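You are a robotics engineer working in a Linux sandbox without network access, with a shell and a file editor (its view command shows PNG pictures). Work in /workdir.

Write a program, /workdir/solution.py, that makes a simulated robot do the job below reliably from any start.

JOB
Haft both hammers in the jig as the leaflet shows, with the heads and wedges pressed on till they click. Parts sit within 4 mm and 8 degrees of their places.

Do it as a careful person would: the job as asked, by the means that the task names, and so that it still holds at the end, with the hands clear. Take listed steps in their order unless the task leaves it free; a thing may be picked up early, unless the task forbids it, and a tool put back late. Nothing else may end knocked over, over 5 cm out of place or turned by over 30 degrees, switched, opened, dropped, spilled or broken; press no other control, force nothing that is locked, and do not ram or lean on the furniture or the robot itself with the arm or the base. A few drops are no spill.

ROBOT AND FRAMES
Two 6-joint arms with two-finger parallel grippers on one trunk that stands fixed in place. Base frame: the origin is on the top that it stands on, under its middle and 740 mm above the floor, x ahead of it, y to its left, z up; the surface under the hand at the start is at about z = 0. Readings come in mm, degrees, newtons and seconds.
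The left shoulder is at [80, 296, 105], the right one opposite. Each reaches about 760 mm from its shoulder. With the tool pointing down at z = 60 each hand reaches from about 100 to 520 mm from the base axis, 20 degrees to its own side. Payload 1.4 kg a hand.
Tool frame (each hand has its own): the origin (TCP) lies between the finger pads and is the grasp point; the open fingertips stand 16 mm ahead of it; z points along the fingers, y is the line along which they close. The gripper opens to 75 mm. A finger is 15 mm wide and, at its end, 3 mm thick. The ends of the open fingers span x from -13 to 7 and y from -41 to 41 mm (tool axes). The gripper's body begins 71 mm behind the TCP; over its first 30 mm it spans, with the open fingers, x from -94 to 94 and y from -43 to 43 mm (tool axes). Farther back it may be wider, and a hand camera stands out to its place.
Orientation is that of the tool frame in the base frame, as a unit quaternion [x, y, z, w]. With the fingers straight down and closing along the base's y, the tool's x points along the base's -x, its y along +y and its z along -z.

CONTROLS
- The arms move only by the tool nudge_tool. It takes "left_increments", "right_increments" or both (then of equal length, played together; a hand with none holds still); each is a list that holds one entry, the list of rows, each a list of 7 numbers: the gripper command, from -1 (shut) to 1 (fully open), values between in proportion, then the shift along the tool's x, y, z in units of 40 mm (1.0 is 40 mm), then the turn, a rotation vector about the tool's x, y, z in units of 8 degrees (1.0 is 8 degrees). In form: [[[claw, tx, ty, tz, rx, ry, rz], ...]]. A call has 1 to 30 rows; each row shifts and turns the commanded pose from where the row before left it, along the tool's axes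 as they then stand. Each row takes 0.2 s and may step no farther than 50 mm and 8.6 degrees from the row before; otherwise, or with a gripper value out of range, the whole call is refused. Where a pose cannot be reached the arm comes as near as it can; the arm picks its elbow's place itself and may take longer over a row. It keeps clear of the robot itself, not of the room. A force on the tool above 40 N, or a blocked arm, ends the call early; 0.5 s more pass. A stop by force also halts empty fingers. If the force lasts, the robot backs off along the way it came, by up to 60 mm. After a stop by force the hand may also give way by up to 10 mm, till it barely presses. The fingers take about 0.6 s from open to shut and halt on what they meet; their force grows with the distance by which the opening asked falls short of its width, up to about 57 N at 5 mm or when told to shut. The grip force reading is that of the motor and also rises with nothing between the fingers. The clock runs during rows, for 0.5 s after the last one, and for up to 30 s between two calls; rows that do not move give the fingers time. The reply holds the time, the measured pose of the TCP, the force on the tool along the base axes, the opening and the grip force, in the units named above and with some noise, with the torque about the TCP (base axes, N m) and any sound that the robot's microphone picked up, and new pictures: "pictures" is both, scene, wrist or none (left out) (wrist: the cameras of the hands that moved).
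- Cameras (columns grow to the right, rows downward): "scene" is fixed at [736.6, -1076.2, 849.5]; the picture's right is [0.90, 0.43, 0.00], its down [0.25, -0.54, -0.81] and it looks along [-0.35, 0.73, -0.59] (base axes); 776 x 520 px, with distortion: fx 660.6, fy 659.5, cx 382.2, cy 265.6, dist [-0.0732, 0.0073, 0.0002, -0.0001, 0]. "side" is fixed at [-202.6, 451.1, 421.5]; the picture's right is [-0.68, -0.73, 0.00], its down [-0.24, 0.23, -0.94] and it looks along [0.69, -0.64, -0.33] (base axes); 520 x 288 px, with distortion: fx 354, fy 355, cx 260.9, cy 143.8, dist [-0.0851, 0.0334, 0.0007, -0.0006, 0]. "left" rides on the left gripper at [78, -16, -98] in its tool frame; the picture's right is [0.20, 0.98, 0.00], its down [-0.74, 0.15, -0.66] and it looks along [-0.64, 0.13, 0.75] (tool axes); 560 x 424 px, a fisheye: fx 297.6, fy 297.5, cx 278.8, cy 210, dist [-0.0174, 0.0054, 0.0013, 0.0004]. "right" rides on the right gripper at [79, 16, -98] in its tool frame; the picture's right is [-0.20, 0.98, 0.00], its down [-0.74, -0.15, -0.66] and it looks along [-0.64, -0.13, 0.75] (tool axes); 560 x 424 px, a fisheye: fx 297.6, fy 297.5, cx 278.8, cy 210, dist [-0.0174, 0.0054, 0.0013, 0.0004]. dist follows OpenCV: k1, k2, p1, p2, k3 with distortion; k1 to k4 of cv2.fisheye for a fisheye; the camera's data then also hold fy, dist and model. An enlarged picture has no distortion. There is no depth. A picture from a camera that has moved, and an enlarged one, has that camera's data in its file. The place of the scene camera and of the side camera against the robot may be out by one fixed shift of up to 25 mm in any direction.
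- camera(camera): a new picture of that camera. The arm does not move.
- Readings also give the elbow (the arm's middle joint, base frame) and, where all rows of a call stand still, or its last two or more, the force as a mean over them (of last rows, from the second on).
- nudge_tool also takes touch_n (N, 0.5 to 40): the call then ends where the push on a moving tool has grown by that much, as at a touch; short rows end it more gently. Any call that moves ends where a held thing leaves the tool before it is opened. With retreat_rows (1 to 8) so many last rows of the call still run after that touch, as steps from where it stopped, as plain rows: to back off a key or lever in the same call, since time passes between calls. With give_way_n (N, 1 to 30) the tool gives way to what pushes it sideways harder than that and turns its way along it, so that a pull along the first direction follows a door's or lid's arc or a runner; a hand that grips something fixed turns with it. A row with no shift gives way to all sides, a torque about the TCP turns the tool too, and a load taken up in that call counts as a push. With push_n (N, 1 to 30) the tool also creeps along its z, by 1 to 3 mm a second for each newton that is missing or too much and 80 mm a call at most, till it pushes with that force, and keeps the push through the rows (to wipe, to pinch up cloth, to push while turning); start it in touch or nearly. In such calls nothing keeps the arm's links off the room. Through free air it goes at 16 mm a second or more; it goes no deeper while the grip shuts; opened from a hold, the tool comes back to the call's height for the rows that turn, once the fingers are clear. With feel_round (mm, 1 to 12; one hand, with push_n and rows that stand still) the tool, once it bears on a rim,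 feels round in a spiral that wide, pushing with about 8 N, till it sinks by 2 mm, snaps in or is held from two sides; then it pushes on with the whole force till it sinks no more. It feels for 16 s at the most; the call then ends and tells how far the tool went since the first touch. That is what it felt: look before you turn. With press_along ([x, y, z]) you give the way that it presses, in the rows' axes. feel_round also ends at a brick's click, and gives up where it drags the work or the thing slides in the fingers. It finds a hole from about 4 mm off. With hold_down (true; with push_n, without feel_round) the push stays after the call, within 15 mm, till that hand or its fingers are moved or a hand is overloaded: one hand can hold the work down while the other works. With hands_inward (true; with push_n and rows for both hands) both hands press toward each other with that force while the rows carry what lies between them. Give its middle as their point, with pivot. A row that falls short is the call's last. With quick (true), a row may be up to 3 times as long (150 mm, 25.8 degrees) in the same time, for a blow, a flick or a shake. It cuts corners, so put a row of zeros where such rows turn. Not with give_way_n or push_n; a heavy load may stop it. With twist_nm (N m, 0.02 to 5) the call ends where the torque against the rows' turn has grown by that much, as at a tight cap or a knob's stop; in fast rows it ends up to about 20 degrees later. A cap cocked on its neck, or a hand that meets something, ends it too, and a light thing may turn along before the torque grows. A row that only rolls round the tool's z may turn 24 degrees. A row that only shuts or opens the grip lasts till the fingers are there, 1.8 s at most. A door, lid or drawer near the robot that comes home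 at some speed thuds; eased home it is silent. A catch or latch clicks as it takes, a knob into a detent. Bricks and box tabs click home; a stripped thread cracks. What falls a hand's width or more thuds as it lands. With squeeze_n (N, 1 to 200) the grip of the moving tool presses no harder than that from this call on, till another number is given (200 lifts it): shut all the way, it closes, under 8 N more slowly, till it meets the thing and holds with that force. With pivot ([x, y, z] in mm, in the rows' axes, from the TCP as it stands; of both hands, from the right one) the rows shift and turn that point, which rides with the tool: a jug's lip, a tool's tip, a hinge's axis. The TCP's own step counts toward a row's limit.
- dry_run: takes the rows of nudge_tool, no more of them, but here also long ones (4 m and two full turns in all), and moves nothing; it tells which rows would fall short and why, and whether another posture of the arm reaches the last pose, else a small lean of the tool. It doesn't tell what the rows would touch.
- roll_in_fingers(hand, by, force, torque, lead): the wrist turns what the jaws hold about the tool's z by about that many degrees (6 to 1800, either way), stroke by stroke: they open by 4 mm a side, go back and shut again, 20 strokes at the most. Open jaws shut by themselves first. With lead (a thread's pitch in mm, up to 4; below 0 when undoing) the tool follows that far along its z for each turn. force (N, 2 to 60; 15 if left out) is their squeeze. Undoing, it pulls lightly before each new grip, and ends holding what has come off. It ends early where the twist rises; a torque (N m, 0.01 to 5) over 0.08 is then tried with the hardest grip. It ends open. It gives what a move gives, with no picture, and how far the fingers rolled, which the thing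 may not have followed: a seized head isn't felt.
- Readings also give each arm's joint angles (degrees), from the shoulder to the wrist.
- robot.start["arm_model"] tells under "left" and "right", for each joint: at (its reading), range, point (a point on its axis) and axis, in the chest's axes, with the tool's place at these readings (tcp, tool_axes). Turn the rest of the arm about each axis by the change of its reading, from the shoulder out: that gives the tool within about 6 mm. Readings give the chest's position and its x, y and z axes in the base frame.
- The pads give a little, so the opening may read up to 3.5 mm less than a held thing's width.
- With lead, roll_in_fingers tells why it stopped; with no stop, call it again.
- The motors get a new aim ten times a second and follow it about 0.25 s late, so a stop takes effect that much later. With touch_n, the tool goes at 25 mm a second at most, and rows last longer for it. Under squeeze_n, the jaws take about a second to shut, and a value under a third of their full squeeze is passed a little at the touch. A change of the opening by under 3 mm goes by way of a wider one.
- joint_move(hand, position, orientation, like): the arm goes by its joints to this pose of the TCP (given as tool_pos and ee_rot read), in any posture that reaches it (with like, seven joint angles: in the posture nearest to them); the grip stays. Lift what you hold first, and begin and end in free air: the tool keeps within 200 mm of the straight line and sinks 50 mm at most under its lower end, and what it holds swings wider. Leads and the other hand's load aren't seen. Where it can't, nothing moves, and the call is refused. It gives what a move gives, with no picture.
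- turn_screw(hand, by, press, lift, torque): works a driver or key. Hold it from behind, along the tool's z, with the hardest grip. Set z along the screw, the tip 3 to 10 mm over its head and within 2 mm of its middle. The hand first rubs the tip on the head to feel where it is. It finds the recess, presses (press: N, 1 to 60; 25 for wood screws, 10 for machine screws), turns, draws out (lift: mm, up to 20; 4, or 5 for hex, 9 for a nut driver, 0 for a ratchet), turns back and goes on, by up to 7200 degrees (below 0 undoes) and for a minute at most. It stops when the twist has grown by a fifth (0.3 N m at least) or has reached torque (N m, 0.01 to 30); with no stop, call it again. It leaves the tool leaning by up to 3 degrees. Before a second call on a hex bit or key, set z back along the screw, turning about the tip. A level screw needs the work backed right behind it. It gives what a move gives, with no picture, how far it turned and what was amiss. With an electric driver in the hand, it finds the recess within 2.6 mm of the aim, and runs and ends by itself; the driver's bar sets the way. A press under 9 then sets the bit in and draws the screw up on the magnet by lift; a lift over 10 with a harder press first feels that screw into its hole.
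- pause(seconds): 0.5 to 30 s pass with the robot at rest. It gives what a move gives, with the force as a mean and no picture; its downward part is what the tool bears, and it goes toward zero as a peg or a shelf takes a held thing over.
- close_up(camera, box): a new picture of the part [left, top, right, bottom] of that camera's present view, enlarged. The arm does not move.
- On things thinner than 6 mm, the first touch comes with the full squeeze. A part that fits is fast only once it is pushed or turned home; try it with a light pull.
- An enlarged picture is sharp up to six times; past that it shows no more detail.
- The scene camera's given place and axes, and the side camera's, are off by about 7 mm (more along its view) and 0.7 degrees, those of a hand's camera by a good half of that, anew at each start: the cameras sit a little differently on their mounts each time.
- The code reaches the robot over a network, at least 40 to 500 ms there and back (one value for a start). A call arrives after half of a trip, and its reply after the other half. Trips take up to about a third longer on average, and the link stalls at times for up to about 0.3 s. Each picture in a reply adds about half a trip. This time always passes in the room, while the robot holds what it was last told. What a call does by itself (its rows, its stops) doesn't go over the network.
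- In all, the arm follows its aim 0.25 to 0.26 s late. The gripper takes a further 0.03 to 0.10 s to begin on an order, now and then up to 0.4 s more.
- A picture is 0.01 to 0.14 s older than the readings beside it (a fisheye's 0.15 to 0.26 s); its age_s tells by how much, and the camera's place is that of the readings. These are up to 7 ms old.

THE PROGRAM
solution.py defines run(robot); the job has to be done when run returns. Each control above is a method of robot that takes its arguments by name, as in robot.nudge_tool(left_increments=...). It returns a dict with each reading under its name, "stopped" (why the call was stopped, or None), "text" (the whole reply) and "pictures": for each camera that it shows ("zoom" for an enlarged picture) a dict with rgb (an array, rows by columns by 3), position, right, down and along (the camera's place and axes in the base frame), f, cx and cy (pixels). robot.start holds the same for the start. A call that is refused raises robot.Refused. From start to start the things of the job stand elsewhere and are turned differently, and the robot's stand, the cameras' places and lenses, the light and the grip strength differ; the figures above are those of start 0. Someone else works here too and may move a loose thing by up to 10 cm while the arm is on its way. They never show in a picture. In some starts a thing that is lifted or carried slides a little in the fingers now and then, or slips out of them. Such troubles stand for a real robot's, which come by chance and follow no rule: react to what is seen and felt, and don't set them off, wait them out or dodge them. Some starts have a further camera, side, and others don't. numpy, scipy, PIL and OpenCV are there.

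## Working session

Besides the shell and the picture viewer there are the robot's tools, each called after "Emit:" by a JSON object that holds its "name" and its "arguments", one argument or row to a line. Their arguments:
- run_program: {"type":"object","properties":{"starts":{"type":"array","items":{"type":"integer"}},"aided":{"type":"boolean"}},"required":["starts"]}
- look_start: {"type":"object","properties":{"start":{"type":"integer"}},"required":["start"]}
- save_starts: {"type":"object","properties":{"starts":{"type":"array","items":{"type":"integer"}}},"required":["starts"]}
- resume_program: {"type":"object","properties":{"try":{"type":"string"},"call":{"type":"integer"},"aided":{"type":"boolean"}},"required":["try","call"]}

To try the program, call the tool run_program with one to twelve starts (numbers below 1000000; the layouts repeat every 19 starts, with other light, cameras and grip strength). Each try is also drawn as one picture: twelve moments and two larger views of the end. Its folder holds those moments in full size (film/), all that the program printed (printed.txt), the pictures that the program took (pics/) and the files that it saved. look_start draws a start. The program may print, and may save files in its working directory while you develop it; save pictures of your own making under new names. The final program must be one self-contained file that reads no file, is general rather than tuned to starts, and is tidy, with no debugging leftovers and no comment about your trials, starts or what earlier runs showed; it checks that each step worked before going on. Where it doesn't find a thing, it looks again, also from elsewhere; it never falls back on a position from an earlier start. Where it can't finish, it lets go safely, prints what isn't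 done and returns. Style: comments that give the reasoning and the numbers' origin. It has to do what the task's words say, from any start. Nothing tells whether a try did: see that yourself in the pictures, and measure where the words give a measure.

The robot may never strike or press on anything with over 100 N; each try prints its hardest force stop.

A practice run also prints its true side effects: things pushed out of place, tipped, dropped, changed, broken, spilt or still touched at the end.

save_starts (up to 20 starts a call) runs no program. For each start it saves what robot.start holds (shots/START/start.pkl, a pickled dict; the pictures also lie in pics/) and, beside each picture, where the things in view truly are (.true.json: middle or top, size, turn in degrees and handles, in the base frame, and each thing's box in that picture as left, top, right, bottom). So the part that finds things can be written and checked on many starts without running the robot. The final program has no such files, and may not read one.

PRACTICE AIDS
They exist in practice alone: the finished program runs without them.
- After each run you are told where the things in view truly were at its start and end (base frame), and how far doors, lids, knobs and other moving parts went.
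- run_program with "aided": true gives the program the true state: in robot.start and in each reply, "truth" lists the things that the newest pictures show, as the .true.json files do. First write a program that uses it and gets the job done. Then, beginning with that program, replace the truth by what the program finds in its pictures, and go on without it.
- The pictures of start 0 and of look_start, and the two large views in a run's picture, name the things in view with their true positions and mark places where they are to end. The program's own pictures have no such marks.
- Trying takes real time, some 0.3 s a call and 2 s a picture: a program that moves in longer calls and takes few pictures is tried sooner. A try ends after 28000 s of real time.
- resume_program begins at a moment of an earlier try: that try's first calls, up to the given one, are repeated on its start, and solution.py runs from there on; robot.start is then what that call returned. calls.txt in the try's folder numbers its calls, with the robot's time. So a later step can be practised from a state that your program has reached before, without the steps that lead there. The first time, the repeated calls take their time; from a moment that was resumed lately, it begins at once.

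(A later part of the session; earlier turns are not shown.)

```bash
cd /workdir && ls && wc -l src/*
```

```text
__pycache__
b1.py
build.py
calib.pkl
d0.py
d1.py
d2.py
d3.py
devtools.py
finger.pkl
gather.py
lay.py
lib.py
mkres.py
mock.py
models.py
mont.py
old
pics
poses.pkl
runs
shapes.pkl
shots
solution.py
src
start0
t2.py
v
   12 src/00_head.py
  135 src/10_geometry.py
   94 src/20_solids.py
   87 src/25_things.py
  190 src/30_vision.py
   82 src/40_belief.py
  151 src/50_arm.py
  209 src/60_bench.py
  209 src/70_sight.py
  295 src/80_job.py
  299 src/90_job.py
 1763 total
```

```bash
cd /workdir && cat src/00_head.py src/10_geometry.py src/20_solids.py src/25_things.py
```

```text
"""Haft two hammers in the jig: shafts, then heads, then wedges, as the leaflet shows."""

import collections
import itertools
import re

import cv2
import numpy as np
from scipy.spatial import ConvexHull
from scipy.spatial.transform import Rotation


# ---------------------------------------------------------------------------
# Poses (4 x 4 matrices, mm and degrees) and the arm's kinematics
# ---------------------------------------------------------------------------

def pose(p=(0, 0, 0), R=None):
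    T = np.eye(4)
    T[:3, 3] = p
    if R is not None:
        T[:3, :3] = R
    return T


def shift(x=0.0, y=0.0, z=0.0):
    return pose((x, y, z))


def turn(x=0.0, y=0.0, z=0.0):
    """The turn by a rotation vector in degrees."""
    return pose(R=cv2.Rodrigues(np.radians([x, y, z]))[0])


def inv(T):
    return pose(-T[:3, :3].T @ T[:3, 3], T[:3, :3].T)


def apply(T, points):
    return np.asarray(points, float) @ T[:3, :3].T + T[:3, 3]


def rotvec(T):
    return np.degrees(Rotation.from_matrix(T[:3, :3]).as_rotvec())


def step(v):
    """The pose for six numbers: a shift and a rotation vector."""
    return shift(*v[:3]) @ turn(*v[3:6])


def gap(A, B):
    """The six numbers that lead from pose A to pose B, in A's axes."""
    D = inv(A) @ B
    return np.concatenate([D[:3, 3], rotvec(D)])


def carry(D):
    """The matrix that turns a small step of a frame into that of a frame fixed to it at D."""
    R, p = D[:3, :3].T, D[:3, 3]
    return np.block([[R, np.radians(R @ np.cross(np.eye(3), p).T)], [np.zeros((3, 3)), R]])


def between(A, B, share):
    return A @ step(share * gap(A, B))


def norm(v):
    return np.linalg.norm(v, axis=-1)


def unit(v):
    return v / np.maximum(norm(v), 1e-9)[..., None]


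def heading(v):
    return np.degrees(np.arctan2(v[1], v[0]))


def wrap(angle):
    return (angle + 180) % 360 - 180


def angle_between(a, b):
    return np.degrees(np.arccos(np.clip(unit(a) @ unit(b), -1, 1)))


UP = np.array([0, 0, 1.0])
DOWN = turn(y=180)      # fingers down, closing along y, camera toward -x


class Kinematics:
    """One arm. Its lengths are those of robot.start["arm_model"], turned to the
    readings HOME, at which the upper arm stands upright and the tool points down."""

    HOME = np.array([0, 0, 90, 90, 90, 0.0])
    LOW = np.array([-148, -88, 2, -88, 2, -118.0])
    HIGH = np.array([173, 118, 175, 88, 178, 118.0])
    POINTS = np.array([[0, 0, 64], [20, 0, 105], [20, 0, 369], [265, 0, 429], [265, 0, 355], [265, 0, 355.0]])
    TOOL = shift(221, 0, 188.7) @ DOWN

    def __init__(self, hand):
        s = self.sign = 1 if hand == "right" else -1
        self.foot = np.array([60, -300.0 * s, 0])
        self.axes = np.array([[0, 0, s], [0, 1, 0], [0, 1, 0], [0, 1, 0], [-s, 0, 0], [0, 0, -s]], float)

    def links(self, q):
        """How each of the six links is displaced from its place at HOME."""
        T, out = pose(self.foot), []
        for point, axis, angle in zip(self.POINTS, self.axes, q - self.HOME):
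            M = turn(*(axis * angle))
            M[:3, 3] = point - M[:3, :3] @ point
            T = T @ M
            out.append(T)
        return out

    def forward(self, q):
        return self.links(q)[5] @ self.TOOL

    def rates(self, q, point):
        """How a point on the hand moves (mm) and turns (degrees) for a degree of each joint."""
        links = self.links(q)
        axes = np.array([L[:3, :3] @ axis for L, axis in zip(links, self.axes)])
        pivots = np.array([apply(L, p) for L, p in zip(links, self.POINTS)])
        return np.vstack([np.radians(np.cross(axes, point - pivots)).T, axes.T])

    def inverse(self, T):
        """The joints for a tool pose, and the room left to the nearest joint limit
        (degrees; below zero out of reach). The last two axes meet in the wrist
        point, which fixes the arm's plane; the rest is a triangle in that plane."""
        x, z = T[:3, 0], T[:3, 2]
        wrist = T[:3, 3] - 44 * x - 166.3 * z - self.foot
        swing = np.arctan2(wrist[1], wrist[0])
        out, across = np.array([np.cos(swing), np.sin(swing), 0]), np.array([-np.sin(swing), np.cos(swing), 0])
        rise = np.arctan2(z[2], z @ out)
        r = np.hypot(wrist[0], wrist[1]) - 74 * np.cos(rise) - 20
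        h = wrist[2] - 74 * np.sin(rise) - 105
        upper, fore = 264.0, np.hypot(245, 60)
        bend = np.arccos(np.clip((r * r + h * h - upper ** 2 - fore ** 2) / (2 * upper * fore), -1, 1))
        shoulder = 90 - np.degrees(np.arctan2(h, r) + np.arctan2(fore * np.sin(bend), upper + fore * np.cos(bend)))
        elbow = np.degrees(bend + np.arctan2(60, 245))
        x0 = np.sin(rise) * out - [0, 0, np.cos(rise)]
        q = np.array([self.sign * np.degrees(swing), shoulder, elbow,
                      wrap(90 - np.degrees(rise) - shoulder - elbow),
                      90 - self.sign * np.degrees(np.arcsin(np.clip(z @ across, -1, 1))),
                      self.sign * np.degrees(np.arctan2(x @ np.cross(z, x0), x @ x0))])
        return q, min((upper + fore - np.hypot(r, h)) / 2, (q - self.LOW).min(), (self.HIGH - q).min())

# ---------------------------------------------------------------------------
# Shapes of the things, for matching their outlines to pictures
# ---------------------------------------------------------------------------

WOOD, STEEL, HOLE, METAL, SHINY = range(5)


def oval(a, b, n=32):
    t = np.arange(n) * 2 * np.pi / n
    return np.stack([a * np.cos(t), b * np.sin(t)], 1)


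def oblong(a, b, r=0.0):
    """A rectangle of half sides a and b with corners rounded to r."""
    t = np.radians([0, 22.5, 45, 67.5, 90] if r else [45])
    return np.vstack([np.stack([r * np.cos(t + k * np.pi / 2) + sx * (a - r),
                                r * np.sin(t + k * np.pi / 2) + sy * (b - r)], 1)
                      for k, (sx, sy) in enumerate([(1, 1), (-1, 1), (-1, -1), (1, -1)])])


def stack(sections, axis=2):
    """Rings of points from (place along the axis, outline) pairs."""
    rings = np.array([np.c_[outline, np.full(len(outline), at)] for at, outline in sections])
    return np.roll(rings, axis + 1, axis=2)


class Solid:
    """A body skinned over stacks of rings, with flat marks (rims of holes) on it.
    It keeps short bits of edge with the normals of the faces on their two sides,
    and the convex slices between the rings, which tell what it hides."""

    def __init__(self, bodies, marks=(), pitch=3.0):
        edges, self.slices = [], []
        for rings, material in bodies:
            ahead = np.roll(rings, -1, axis=1)
            axis = unit(rings[-1].mean(0) - rings[0].mean(0))
            sides = unit(np.cross(ahead[1:] - rings[:-1], rings[1:] - ahead[:-1]))
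            cap = np.broadcast_to(axis, sides[:1].shape)
            faces = np.concatenate([-cap, sides, cap])
            edges.append((rings, ahead, faces[:-1], faces[1:], material))
            edges.append((rings[:-1], rings[1:], np.roll(sides, 1, axis=1), sides, material))
            for low, high in zip(rings, rings[1:]):
                if np.ptp(np.r_[low, high] @ axis) > 0.05:
                    planes = ConvexHull(np.r_[low, high], qhull_options="QJ").equations
                    self.slices.append(planes[np.unique(planes.round(2), axis=0, return_index=True)[1]])
        for ring, normal, material in marks:
            face = np.broadcast_to(np.array(normal, float), ring.shape)
            ahead = np.roll(ring, -1, axis=0)
            outward = unit(np.cross(ahead - ring, face))
            outward *= np.sign(((ring - ring.mean(0)) * outward).sum(1))[:, None]
            edges.append((ring, ahead, face, 1e-3 * outward - face, -1 - material))
        rows = np.vstack([np.c_[np.hstack([np.reshape(v, (-1, 3)) for v in e[:4]]), np.full(np.size(e[0]) // 3, e[4])]
                          for e in edges])
        length = norm(rows[:, 3:6] - rows[:, :3])
        rows, length = rows[length > 1e-3], length[length > 1e-3]
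        count = np.ceil(length / pitch).astype(int)
        share = np.concatenate([(np.arange(n) + 0.5) / n for n in count])[:, None]
        rows = np.repeat(rows, count, axis=0)
        self.points = rows[:, :3] + share * (rows[:, 3:6] - rows[:, :3])
        self.along = unit(rows[:, 3:6] - rows[:, :3])
        self.left, self.right = rows[:, 6:9], rows[:, 9:12]
        self.is_mark = rows[:, 12] < 0
        self.material = np.where(self.is_mark, -1 - rows[:, 12], rows[:, 12]).astype(int)
        self.smooth = (self.left * self.right).sum(1) > np.cos(np.radians(28))
        self.dark = (self.material == STEEL).all()
        self.corners = np.vstack([rings.reshape(-1, 3) for rings, _ in bodies])
        self.boxes = np.array([[rings.min((0, 1)), rings.max((0, 1))] for rings, _ in bodies])
        self.middle = (self.corners.min(0) + self.corners.max(0)) / 2
        self.radius = norm(self.corners - self.middle).max()

    def hides(self, eye, points, grow=0.0):
        """Which points lie behind or in this body, grown by some mm, as seen from the eye."""
        rays, hidden = points - eye, np.zeros(len(points), bool)
        for planes in self.slices:
            room = grow - planes[:, :3] @ eye - planes[:, 3]
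            rate = rays @ planes[:, :3].T
            t = room / np.where(np.abs(rate) < 1e-9, 1e-9, rate)
            hidden |= np.where(rate < 0, t, 0).max(1) < np.minimum(np.where(rate >= 0, t, 1).min(1), 1)
        return hidden

    def outline(self, eye):
        """The bits of edge that bound the body or a mark as seen from the eye: their
        indices, and their outward normals at right angles to the line of sight. On shiny
        metal each face mirrors something else, so there all edges in view count."""
        rays = unit(self.points - eye)
        a, b = (self.left * rays).sum(1), (self.right * rays).sum(1)
        creases = (self.material == SHINY) & ~self.smooth & (np.maximum(a, b) < -0.1)
        chosen = np.flatnonzero(np.where(self.is_mark, a < -0.15, a * b < 0) | creases)
        rays, middle = rays[chosen], unit(self.left[chosen] + self.right[chosen])
        normals = unit(np.cross(self.along[chosen], rays))
        normals *= np.copysign(1, (normals * middle).sum(1))[:, None]
        rounded = unit(middle - rays * (middle * rays).sum(1)[:, None])
        return chosen, np.where(self.smooth[chosen, None], rounded, normals)



# All sizes below were measured on enlarged pictures. Each part's frame has the axes
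# that it has in the finished job: x along the jig, y toward the leaflet, z up.

JIG_TOP, SOCKET_FLOOR, SLOT_DEPTH = 74.0, 14.0, 12.0
RACK_TOP, RACK_FLOOR, WEDGE_LENGTH = 21.0, 10.0, 26.0


def rim(a, b, x, z):
    """The mouth of an oval hole in a face that looks up (z above zero) or down."""
    return np.c_[oval(a, b) + [x, 0], np.full(32, z)], (0, 0, np.sign(z)), HOLE


def shaft_shape(length, a, b, shoulder, tenon):
    """From the butt, at the origin, by way of the neck to the shoulder and the tenon."""
    profile = [(0, .9), (.008, 1), (.3, 1), (.4, .94), (.5, .89), (.6, .81), (.7, .72),
               (.8, .69), (.9, .74), (.96, .83), (1, .86)]
    rings = [(at * shoulder, oval(a * k, b * k)) for at, k in profile]
    ends = stack([(length, oval(*tenon))])[0], stack([(length, oblong(2.2, tenon[1] - 0.3))])[0]
    return Solid([(stack(rings + [(shoulder + 0.01, oval(*tenon)), (length, oval(*tenon))]), WOOD)],
                 [(ends[0], UP, WOOD), (ends[1], UP, HOLE)], pitch=2.0)


def turned(profile):
    """A round body along x from (x, radius) pairs."""
    return stack([(x, oval(r, r)) for x, r in profile], 0)


def ball_pein_shape():
    ball = [(32 + 11 * np.sin(t), 11 * np.cos(t)) for t in np.radians(np.arange(-40, 81, 15))]
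    return Solid([(stack([(z, oblong(17, 11, 4)) for z in (-12, 12)]), STEEL),
                  (turned([(17, 9), (20, 8)] + ball), STEEL),
                  (turned([(-37, 11.5), (-26, 11.5), (-21, 8), (-17, 9)]), STEEL),
                  (turned([(-43.5, 9.5), (-42.5, 11.5), (-37, 11.5)]), METAL)],
                 [rim(9.5, 6.5, 0, z) for z in (-12, 12)])


def cross_pein_shape():
    bar = [(-45, 13.5), (29, 13.5), (59.3, 2.4), (60, 1.8)]
    return Solid([(stack([(x, oblong(13.3, h, 0.6)) for x, h in bar], 0), STEEL),
                  (stack([(x, oblong(h, h, 3)) for x, h in ((-50, 11.5), (-49, 13.3), (-45, 13.3))], 0), METAL)],
                 [rim(11.7, 7.9, 0, z) for z in (-13.5, 13.5)])


def wedge_shape(width):
    """A plate 4 mm thick that tapers to its thin end, at the origin."""
    return Solid([(stack([(z, oblong(half, width / 2)) for z, half in ((0, 0.4), (10, 2), (WEDGE_LENGTH, 2))]), SHINY)], pitch=0.6)


def finger_shape(side):
    """One finger in the tool's axes, with its pad at y = 0: a plate with a straight
    edge on the camera's side, which widens and thickens toward the hand."""
    sections = [(-71, -98, 27, 4), (-59, -95, 27, 4), (-46, -66, 21.4, 3.8), (-30, -45, 14.7, 1.8),
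                (-11, -28.4, 7, 0.5), (14.5, -6.6, 2.5, 0)]
    rings = [(z, np.array([[7, 0], [7, thick], [x, thick], [x, relief]])) for z, x, thick, relief in sections]
    rings.append((16, np.array([[6, 0], [6, 1.9], [-5, 1.9], [-5, 0]])))
    return stack([(z, (ring * [1, side])[::side]) for z, ring in rings])


FINGERS = {side: Solid([(finger_shape(side), STEEL)]) for side in (1, -1)}
OPEN_FINGERS = Solid([(finger_shape(side)[2:] + [0, 37.5 * side, 0], STEEL) for side in (1, -1)])
PALM = Solid([(stack([(z, oblong(52, 44) - [46, 0]) for z in (-95, -71)]), STEEL)])

SHAPES = {
    "jig": Solid([(stack([(z, oblong(112 - d, 52 - d, 1.5)) for z, d in ((0, 1), (1, 0), (13, 0), (14, 1))]), STEEL),
                  (stack([(z, oblong(100, 32, 4)) for z in (14, JIG_TOP)]), WOOD)],
                 [rim(13.6, 10.1, -65, JIG_TOP), rim(16.6, 12.1, 65, JIG_TOP)]),
    "rack": Solid([(stack([(z, oblong(42, 20, 3)) for z in (0, RACK_TOP)]), WOOD)]),
    "hickory shaft": shaft_shape(250, 13, 9.5, 226, (9, 6)),
    "ash shaft": shaft_shape(275, 16, 11.5, 248, (11, 7.3)),
    "ball pein head": ball_pein_shape(),
    "cross pein head": cross_pein_shape(),
    "narrow wedge": wedge_shape(10),
    "wide wedge": wedge_shape(13),
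}

# The leaflet puts the ball pein on the hickory shaft, in the jig's left socket, and the
# cross pein on the ash shaft, in the right one; both striking faces look to the left.
Hammer = collections.namedtuple("Hammer", "shaft head wedge socket length butt head_height head_width slot")
HAMMERS = [Hammer("hickory shaft", "ball pein head", "narrow wedge", -65, 250, (26, 19), 24, 23, -22),
           Hammer("ash shaft", "cross pein head", "wide wedge", 65, 275, (32, 23), 27, 27, 22)]
HAMMER_OF = {name: hammer for hammer in HAMMERS for name in hammer[:3]}
STROKES = {name: stroke for hammer in HAMMERS       # how far each part slides, from the first touch till it is home
           for name, stroke in zip(hammer, (JIG_TOP - SOCKET_FLOOR, hammer.head_height, SLOT_DEPTH))}
WEIGHTS = {"hickory shaft": 0.6, "ash shaft": 0.9, "ball pein head": 2.2, "cross pein head": 3.5,
           "narrow wedge": 0.0, "wide wedge": 0.0, "rack": 0.5}      # newtons
```

```bash
cd /workdir && cat src/30_vision.py src/40_belief.py
```

```text
# ---------------------------------------------------------------------------
# Pictures, and fitting outlines to them
# ---------------------------------------------------------------------------

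def soft(x):
    return 1 / (1 + np.exp(-np.clip(x, -30, 30)))


def tints(rgb):
    """Log red over green, log green over blue and log brightness. The first two
    do not change with shadow; the offset of 8 tames the grain in dark pixels."""
    rgb = rgb + np.float32(8)
    return np.stack([np.log(rgb[..., 0] / rgb[..., 1]), np.log(rgb[..., 1] / rgb[..., 2]),
                     np.log(rgb @ np.float32([0.3, 0.5, 0.2]))], -1)


class View:
    """A picture with its camera. Colours are taken relative to the green mat, which
    cancels the light and the camera's cast. Where the mat's tints aren't known yet,
    it is the least red of the large bright areas."""

    def __init__(self, picture, mat=None):
        self.rgb = cv2.GaussianBlur(np.asarray(picture["rgb"], np.float32), (0, 0), 0.7)
        self.size = np.array(self.rgb.shape[1::-1])
        axes = np.array([picture["right"], picture["down"], picture["along"]], float).T
        self.told = pose(picture["position"], Rotation.from_matrix(axes).as_matrix())
        self.f = np.array([picture["f"], picture.get("fy", picture["f"])], float)
        self.centre = np.array([picture["cx"], picture["cy"]], float)
        self.model, self.dist = picture.get("model"), np.array(picture.get("dist", np.zeros(5)), float)
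        every = tints(cv2.resize(self.rgb, None, fx=0.25, fy=0.25, interpolation=cv2.INTER_AREA)).reshape(-1, 3)
        if mat is None:
            bright = every[every[:, 2] > np.percentile(every[:, 2], 85) - 0.75]
            mat = np.median(bright[np.abs(bright[:, 0] - np.percentile(bright[:, 0], 12)) < 0.04], axis=0)
        green = every[(norm(every[:, :2] - mat[:2]) < 0.07) & (every[:, 2] > mat[2] - 0.9)]
        self.mat = mat if len(green) < 0.1 * len(every) else np.append(mat[:2], np.percentile(green[:, 2], 65))

    def project(self, points):
        """Pixels of points given in the camera's frame."""
        xy, z, k = points[..., :2], points[..., 2:], self.dist
        if self.model == "fisheye":
            r = np.maximum(norm(xy)[..., None], 1e-9)
            t = np.arctan2(r, z)
            return self.centre + self.f * xy / r * t * np.polyval([k[3], k[2], k[1], k[0], 1], t * t)
        xy = np.where(z > 1, xy / np.maximum(z, 1), 1e3)
        r2 = np.minimum((xy * xy).sum(-1, keepdims=True), 1.5)
        return self.centre + self.f * xy * (1 + k[0] * r2 + k[1] * r2 * r2)

    def covers(self, pixels, border=3):
        inside = ((pixels >= border) & (pixels <= self.size - 1 - border)).all(-1)
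        return inside & (norm(pixels - self.centre) < 305) if self.model == "fisheye" else inside

    def colours(self, pixels):
        flat = np.float32(pixels).reshape(-1, 2)
        rows = np.resize(flat, (-(-len(flat) // 512), 512, 2))
        rgb = cv2.remap(self.rgb, rows, None, cv2.INTER_LINEAR, borderMode=cv2.BORDER_REPLICATE)
        return rgb.reshape(-1, 3)[:len(flat)].reshape(*pixels.shape[:-1], 3)

    def likeness(self, rgb):
        """How much colours look like each material, 0 to 1. Against the mat, greys read
        about +0.27 red and -0.2 yellow, the woods over +0.5 red; the blackened steel is
        under half as bright even on its lit side."""
        red, yellow, light = np.moveaxis(tints(rgb) - self.mat, -1, 0)
        wood = soft((red + 0.5 * yellow - 0.38) / 0.05)
        not_green = soft((red - yellow - 0.17) / 0.04)
        steel = (1 - wood) * np.maximum(not_green * soft((-0.3 - light) / 0.08), soft((-1.0 - light) / 0.08))
        metal = (1 - wood) * not_green * soft((light + 0.9) / 0.15)
        other = 1 - (1 - wood) * (1 - not_green) * soft((light + 1.0) / 0.08)      # anything but the mat
        return np.stack([wood, steel, soft(-light / 0.4), metal, other], -1)


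class Edges:
    """What a picture shows across the outline that a solid would have at the pose T (in
    the camera's frame): for each bit of the outline, how strong a fitting edge is at each
    pixel's distance along its normal, up to reach. Screens are what may stand in the way:
    (solid, its pose in the camera's frame, a margin)."""

    def __init__(self, view, solid, T, reach, screens, most=260):
        eye = inv(T)[:3, 3]
        chosen, normals = solid.outline(eye)
        points = solid.points[chosen]
        pixels = view.project(apply(T, points))
        keep = np.flatnonzero(view.covers(pixels))
        cell = 3.0      # pixels: edges nearer than this to each other would tell the same twice
        while True:
            cells = np.floor(pixels[keep] / cell) @ [1, 4096] + 0.1 * solid.material[chosen[keep]]
            keep = keep[np.unique(cells, return_index=True)[1]]
            if len(keep) <= most:
                break
            cell *= 1.4
        # Marks stay in view when they are flush with something. Black before black shows no edge,
        # so for steel the line of sight has to be clear beyond the outline as well.
        lifted = points + 0.4 * normals + 0.8 * unit(eye - points) + 2 * solid.left[chosen] * solid.is_mark[chosen, None]
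        beyond = np.where(solid.material[chosen, None] == STEEL, eye + 2 * (points + normals - eye), lifted)
        keep = keep[~solid.hides(eye, beyond[keep])]
        for other, place, margin in screens:
            tested = apply(inv(place) @ T, (beyond if other.dark else lifted)[keep])
            keep = keep[~other.hides(inv(place)[:3, 3], tested, margin)]
        self.count, self.reach = len(keep), reach
        if not self.count:
            return
        self.points, self.normals, self.pixels = points[keep], normals[keep], pixels[keep]
        self.material = solid.material[chosen[keep]]
        across = view.project(apply(T, self.points + 0.1 * self.normals)) - self.pixels
        self.scale = norm(across) / 0.1       # pixels per mm
        self.lever = np.c_[self.normals, np.radians(np.cross(self.points, self.normals))] * self.scale[:, None]
        across = unit(across)
        line = self.pixels[:, None] + np.arange(-reach - 2, reach + 3.0)[:, None] * across[:, None]
        aside = across[:, None, ::-1] * [1.2, -1.2]
        rgb = (view.colours(line - aside) + view.colours(line) + view.colours(line + aside)) / 3
        like = view.likeness(rgb)[np.arange(self.count), :, self.material]
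        drop = np.clip(like[:, :-4] - like[:, 4:], 0, 1)
        fits = np.where(self.material[:, None] == HOLE, np.minimum(8 * drop, 1), 0.3 * like[:, :-4] + 0.7 * drop)
        fits[self.material == SHINY] = 0.4
        self.slope = norm(rgb[:, 3:-1] - rgb[:, 1:-3]) / 2 * view.covers(line[:, 2:-2], 1)
        self.strength = fits * self.slope / (self.slope + 5)

    def peaks(self):
        """The four best edges on each normal: offsets to a fraction of a pixel, strengths."""
        s, row = self.slope, np.arange(self.count)[:, None]
        top = (s[:, 1:-1] > s[:, :-2]) & (s[:, 1:-1] >= s[:, 2:])
        strength = np.where(top, self.strength[:, 1:-1], 0)
        best = np.argsort(-strength, axis=1)[:, :4]
        before, at, after = s[row, best], s[row, best + 1], s[row, best + 2]
        fraction = 0.5 * (after - before) / np.maximum(2 * at - before - after, 1e-6)
        return best + 1 - self.reach + np.clip(fraction, -0.5, 0.5), strength[row, best]


class Fit:
    """Finds the step x from an expected pose T (in the camera's frame; prior is the
    covariance of x) that lays a solid's outline on a picture's edges. share is then the
    part of the visible outline that lies on an edge, and found counts those bits."""

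    def __init__(self, view, solid, T, prior, screens=()):
        self.view, self.solid, self.T, self.prior, self.screens = view, solid, T, prior, screens
        self.x, self.cov, self.share, self.found = np.zeros(6), prior, 0.0, 0
        if self.measure(1).count < 8:
            return
        doubt = np.sqrt(np.percentile((self.edges.lever @ prior * self.edges.lever).sum(1), 80))     # pixels
        last = max(0.8, 0.12 * np.median(self.edges.scale))      # the shapes are good to a tenth of a mm or two
        if doubt > 3 * last:
            self.search(int(min(3 * doubt + 4, 90)))
        for width in np.geomspace(np.clip(doubt, 2 * last, 6 * last), last, 4):
            self.refine(width, last)

    def measure(self, reach):
        self.edges = Edges(self.view, self.solid, self.T @ step(self.x), reach, self.screens)
        return self.edges

    def rates(self):
        """How many pixels each bit of the outline moves outward for each part of x."""
        return self.edges.lever @ carry(turn(*self.x[3:]))

    def search(self, reach, rounds=6, tries=500):
        """A wide search for a first hold: draws of x are scored by the edge strength
        under their outlines, and the draws close in on the best ones."""
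        random, cov = np.random.default_rng(0), self.prior * 1.5
        for _ in range(rounds):
            if self.measure(reach).count < 8:
                return
            draws = random.standard_normal((tries, 6)) @ np.linalg.cholesky(cov).T
            moved = draws @ self.rates().T
            blur = float(np.clip(0.2 * moved.std(), 1.0, 12))
            field = np.pad(cv2.GaussianBlur(self.edges.strength, (0, 1), blur, sigmaY=1e-3), ((0, 0), (1, 1)))
            index = np.clip(np.rint(moved + reach + 1), 0, field.shape[1] - 1).astype(int)
            total = self.x + draws
            score = field[np.arange(len(field)), index].mean(1)
            score *= np.exp(-0.01 * (total @ np.linalg.inv(self.prior) * total).sum(1))
            best = draws[np.argsort(-score)[:tries // 20]]
            self.x = self.x + best[:6].mean(0)
            cov = np.cov(best.T) + 0.08 * cov

    def refine(self, width, last):
        """Least squares to the nearest strong edges within a band (pixels)."""
        self.share, self.found = 0.0, 0
        if self.measure(int(3 * width + 3)).count < 8:
            return
        rates, (offsets, strengths) = self.rates(), self.edges.peaks()
        dx, row, pull = np.zeros(6), np.arange(len(rates)), np.linalg.inv(self.prior)
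        for _ in range(4):
            trust = strengths * np.exp(-0.5 * ((offsets - (rates @ dx)[:, None]) / (1.5 * width)) ** 2)
            best = trust.argmax(1)
            # Neighbouring bits share their errors, so each counts as if twice as vague.
            weight = trust[row, best] / max(width, 2 * last) ** 2
            self.cov = np.linalg.inv(rates.T @ (weight[:, None] * rates) + pull)
            dx = self.cov @ (rates.T @ (weight * offsets[row, best]) - pull @ self.x)
        self.x = self.x + dx
        self.hits = (strengths[row, best] > 0.1) & (np.abs(offsets[row, best] - rates @ dx) < 2 * width)
        self.share, self.found = self.hits.mean(), self.hits.sum()


# ---------------------------------------------------------------------------
# What is known, and how well
# ---------------------------------------------------------------------------

def spread(sizes, frame=None):
    """The covariance of a pose's error from six standard deviations. These hold in its own
    axes, or in those of another frame, in which the pose is then given."""
    A = np.diag(np.asarray(sizes, float)) if frame is None else carry(frame) * sizes
    return A @ A.T


class Belief:
    """Everything that is known only roughly, as one Kalman filter: the joints' errors,
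    the cameras' mountings and the things' poses. Each unknown is six numbers. Since their
    errors are kept together, two things seen in one picture are known against each other
    far better than either is known in the room."""

    def __init__(self):
        self.slots, self.anchors, self.used = {}, {}, set()
        self.x, self.cov = np.zeros(0), np.zeros((0, 0))

    def __getitem__(self, name):
        self.used.add(name)
        x, anchor = self.x[self.slots[name]], self.anchors[name]
        return x.copy() if anchor is None else anchor @ step(x)

    def rates(self, f):
        """The pose that f() works out from the unknowns, and its derivative by them."""
        self.used = set()
        T, J = f(), np.zeros((6, len(self.x)))
        for slot in [self.slots[name] for name in self.used]:
            for i in range(slot.start, slot.stop):
                self.x[i] += 0.01
                D = inv(T) @ f()
                self.x[i] -= 0.01
                J[:, i] = 100 * np.r_[D[:3, 3], np.degrees(D[[2, 0, 1], [1, 2, 0]] - D[[1, 2, 0], [2, 0, 1]]) / 2]
        return T, J

    def doubt(self, f):
        """The standard deviations of the pose f()."""
        J = self.rates(f)[1]
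        return np.sqrt(np.diag(J @ self.cov @ J.T))

    def set(self, name, value, error):
        """Starts an unknown anew: as a pose, as a function of the others that gives a pose,
        or (None) as six plain numbers about zero."""
        if name not in self.slots:
            self.slots[name] = slice(len(self.x), len(self.x) + 6)
            self.x, self.cov = np.pad(self.x, (0, 6)), np.pad(self.cov, (0, 6))
        anchor, J = self.rates(value) if callable(value) else (value, np.zeros((6, len(self.x))))
        slot, shared = self.slots[name], J @ self.cov
        own = shared @ J.T + error
        self.cov[slot], self.cov[:, slot] = shared, shared.T
        self.cov[slot, slot], self.x[slot], self.anchors[name] = own, 0, anchor

    def loosen(self, name, error):
        self.cov[self.slots[name], self.slots[name]] += error

    def fade(self, name, keep, error):
        """Lets an unknown that wanders about zero forget all but a share of its past."""
        slot = self.slots[name]
        self.x[slot] *= keep
        self.cov[slot] *= keep
        self.cov[:, slot] *= keep
        self.loosen(name, (1 - keep ** 2) * error)

    def learn(self, f, fit, error):
        """Takes in a fit of the pose f(). error is what no fit can get below."""
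        weight = np.linalg.inv(fit.cov) - np.linalg.inv(fit.prior)
        blunt = np.linalg.inv(np.eye(6) + weight @ error)
        weight, pull = blunt @ weight, blunt @ np.linalg.solve(fit.cov, fit.x)
        before = self.x.copy()
        for _ in range(2):      # once more from the new estimate, as turns of some degrees aren't linear
            T, J = self.rates(f)
            now = gap(fit.T, T)
            J = np.linalg.solve(carry(turn(*now[3:])), J)
            gain = self.cov @ J.T @ np.linalg.inv(np.eye(6) + weight @ J @ self.cov @ J.T)
            self.x = before + gain @ (pull - weight @ (now + J @ (before - self.x)))
        self.cov = self.cov - gain @ weight @ J @ self.cov
        self.cov = (self.cov + self.cov.T) / 2
```

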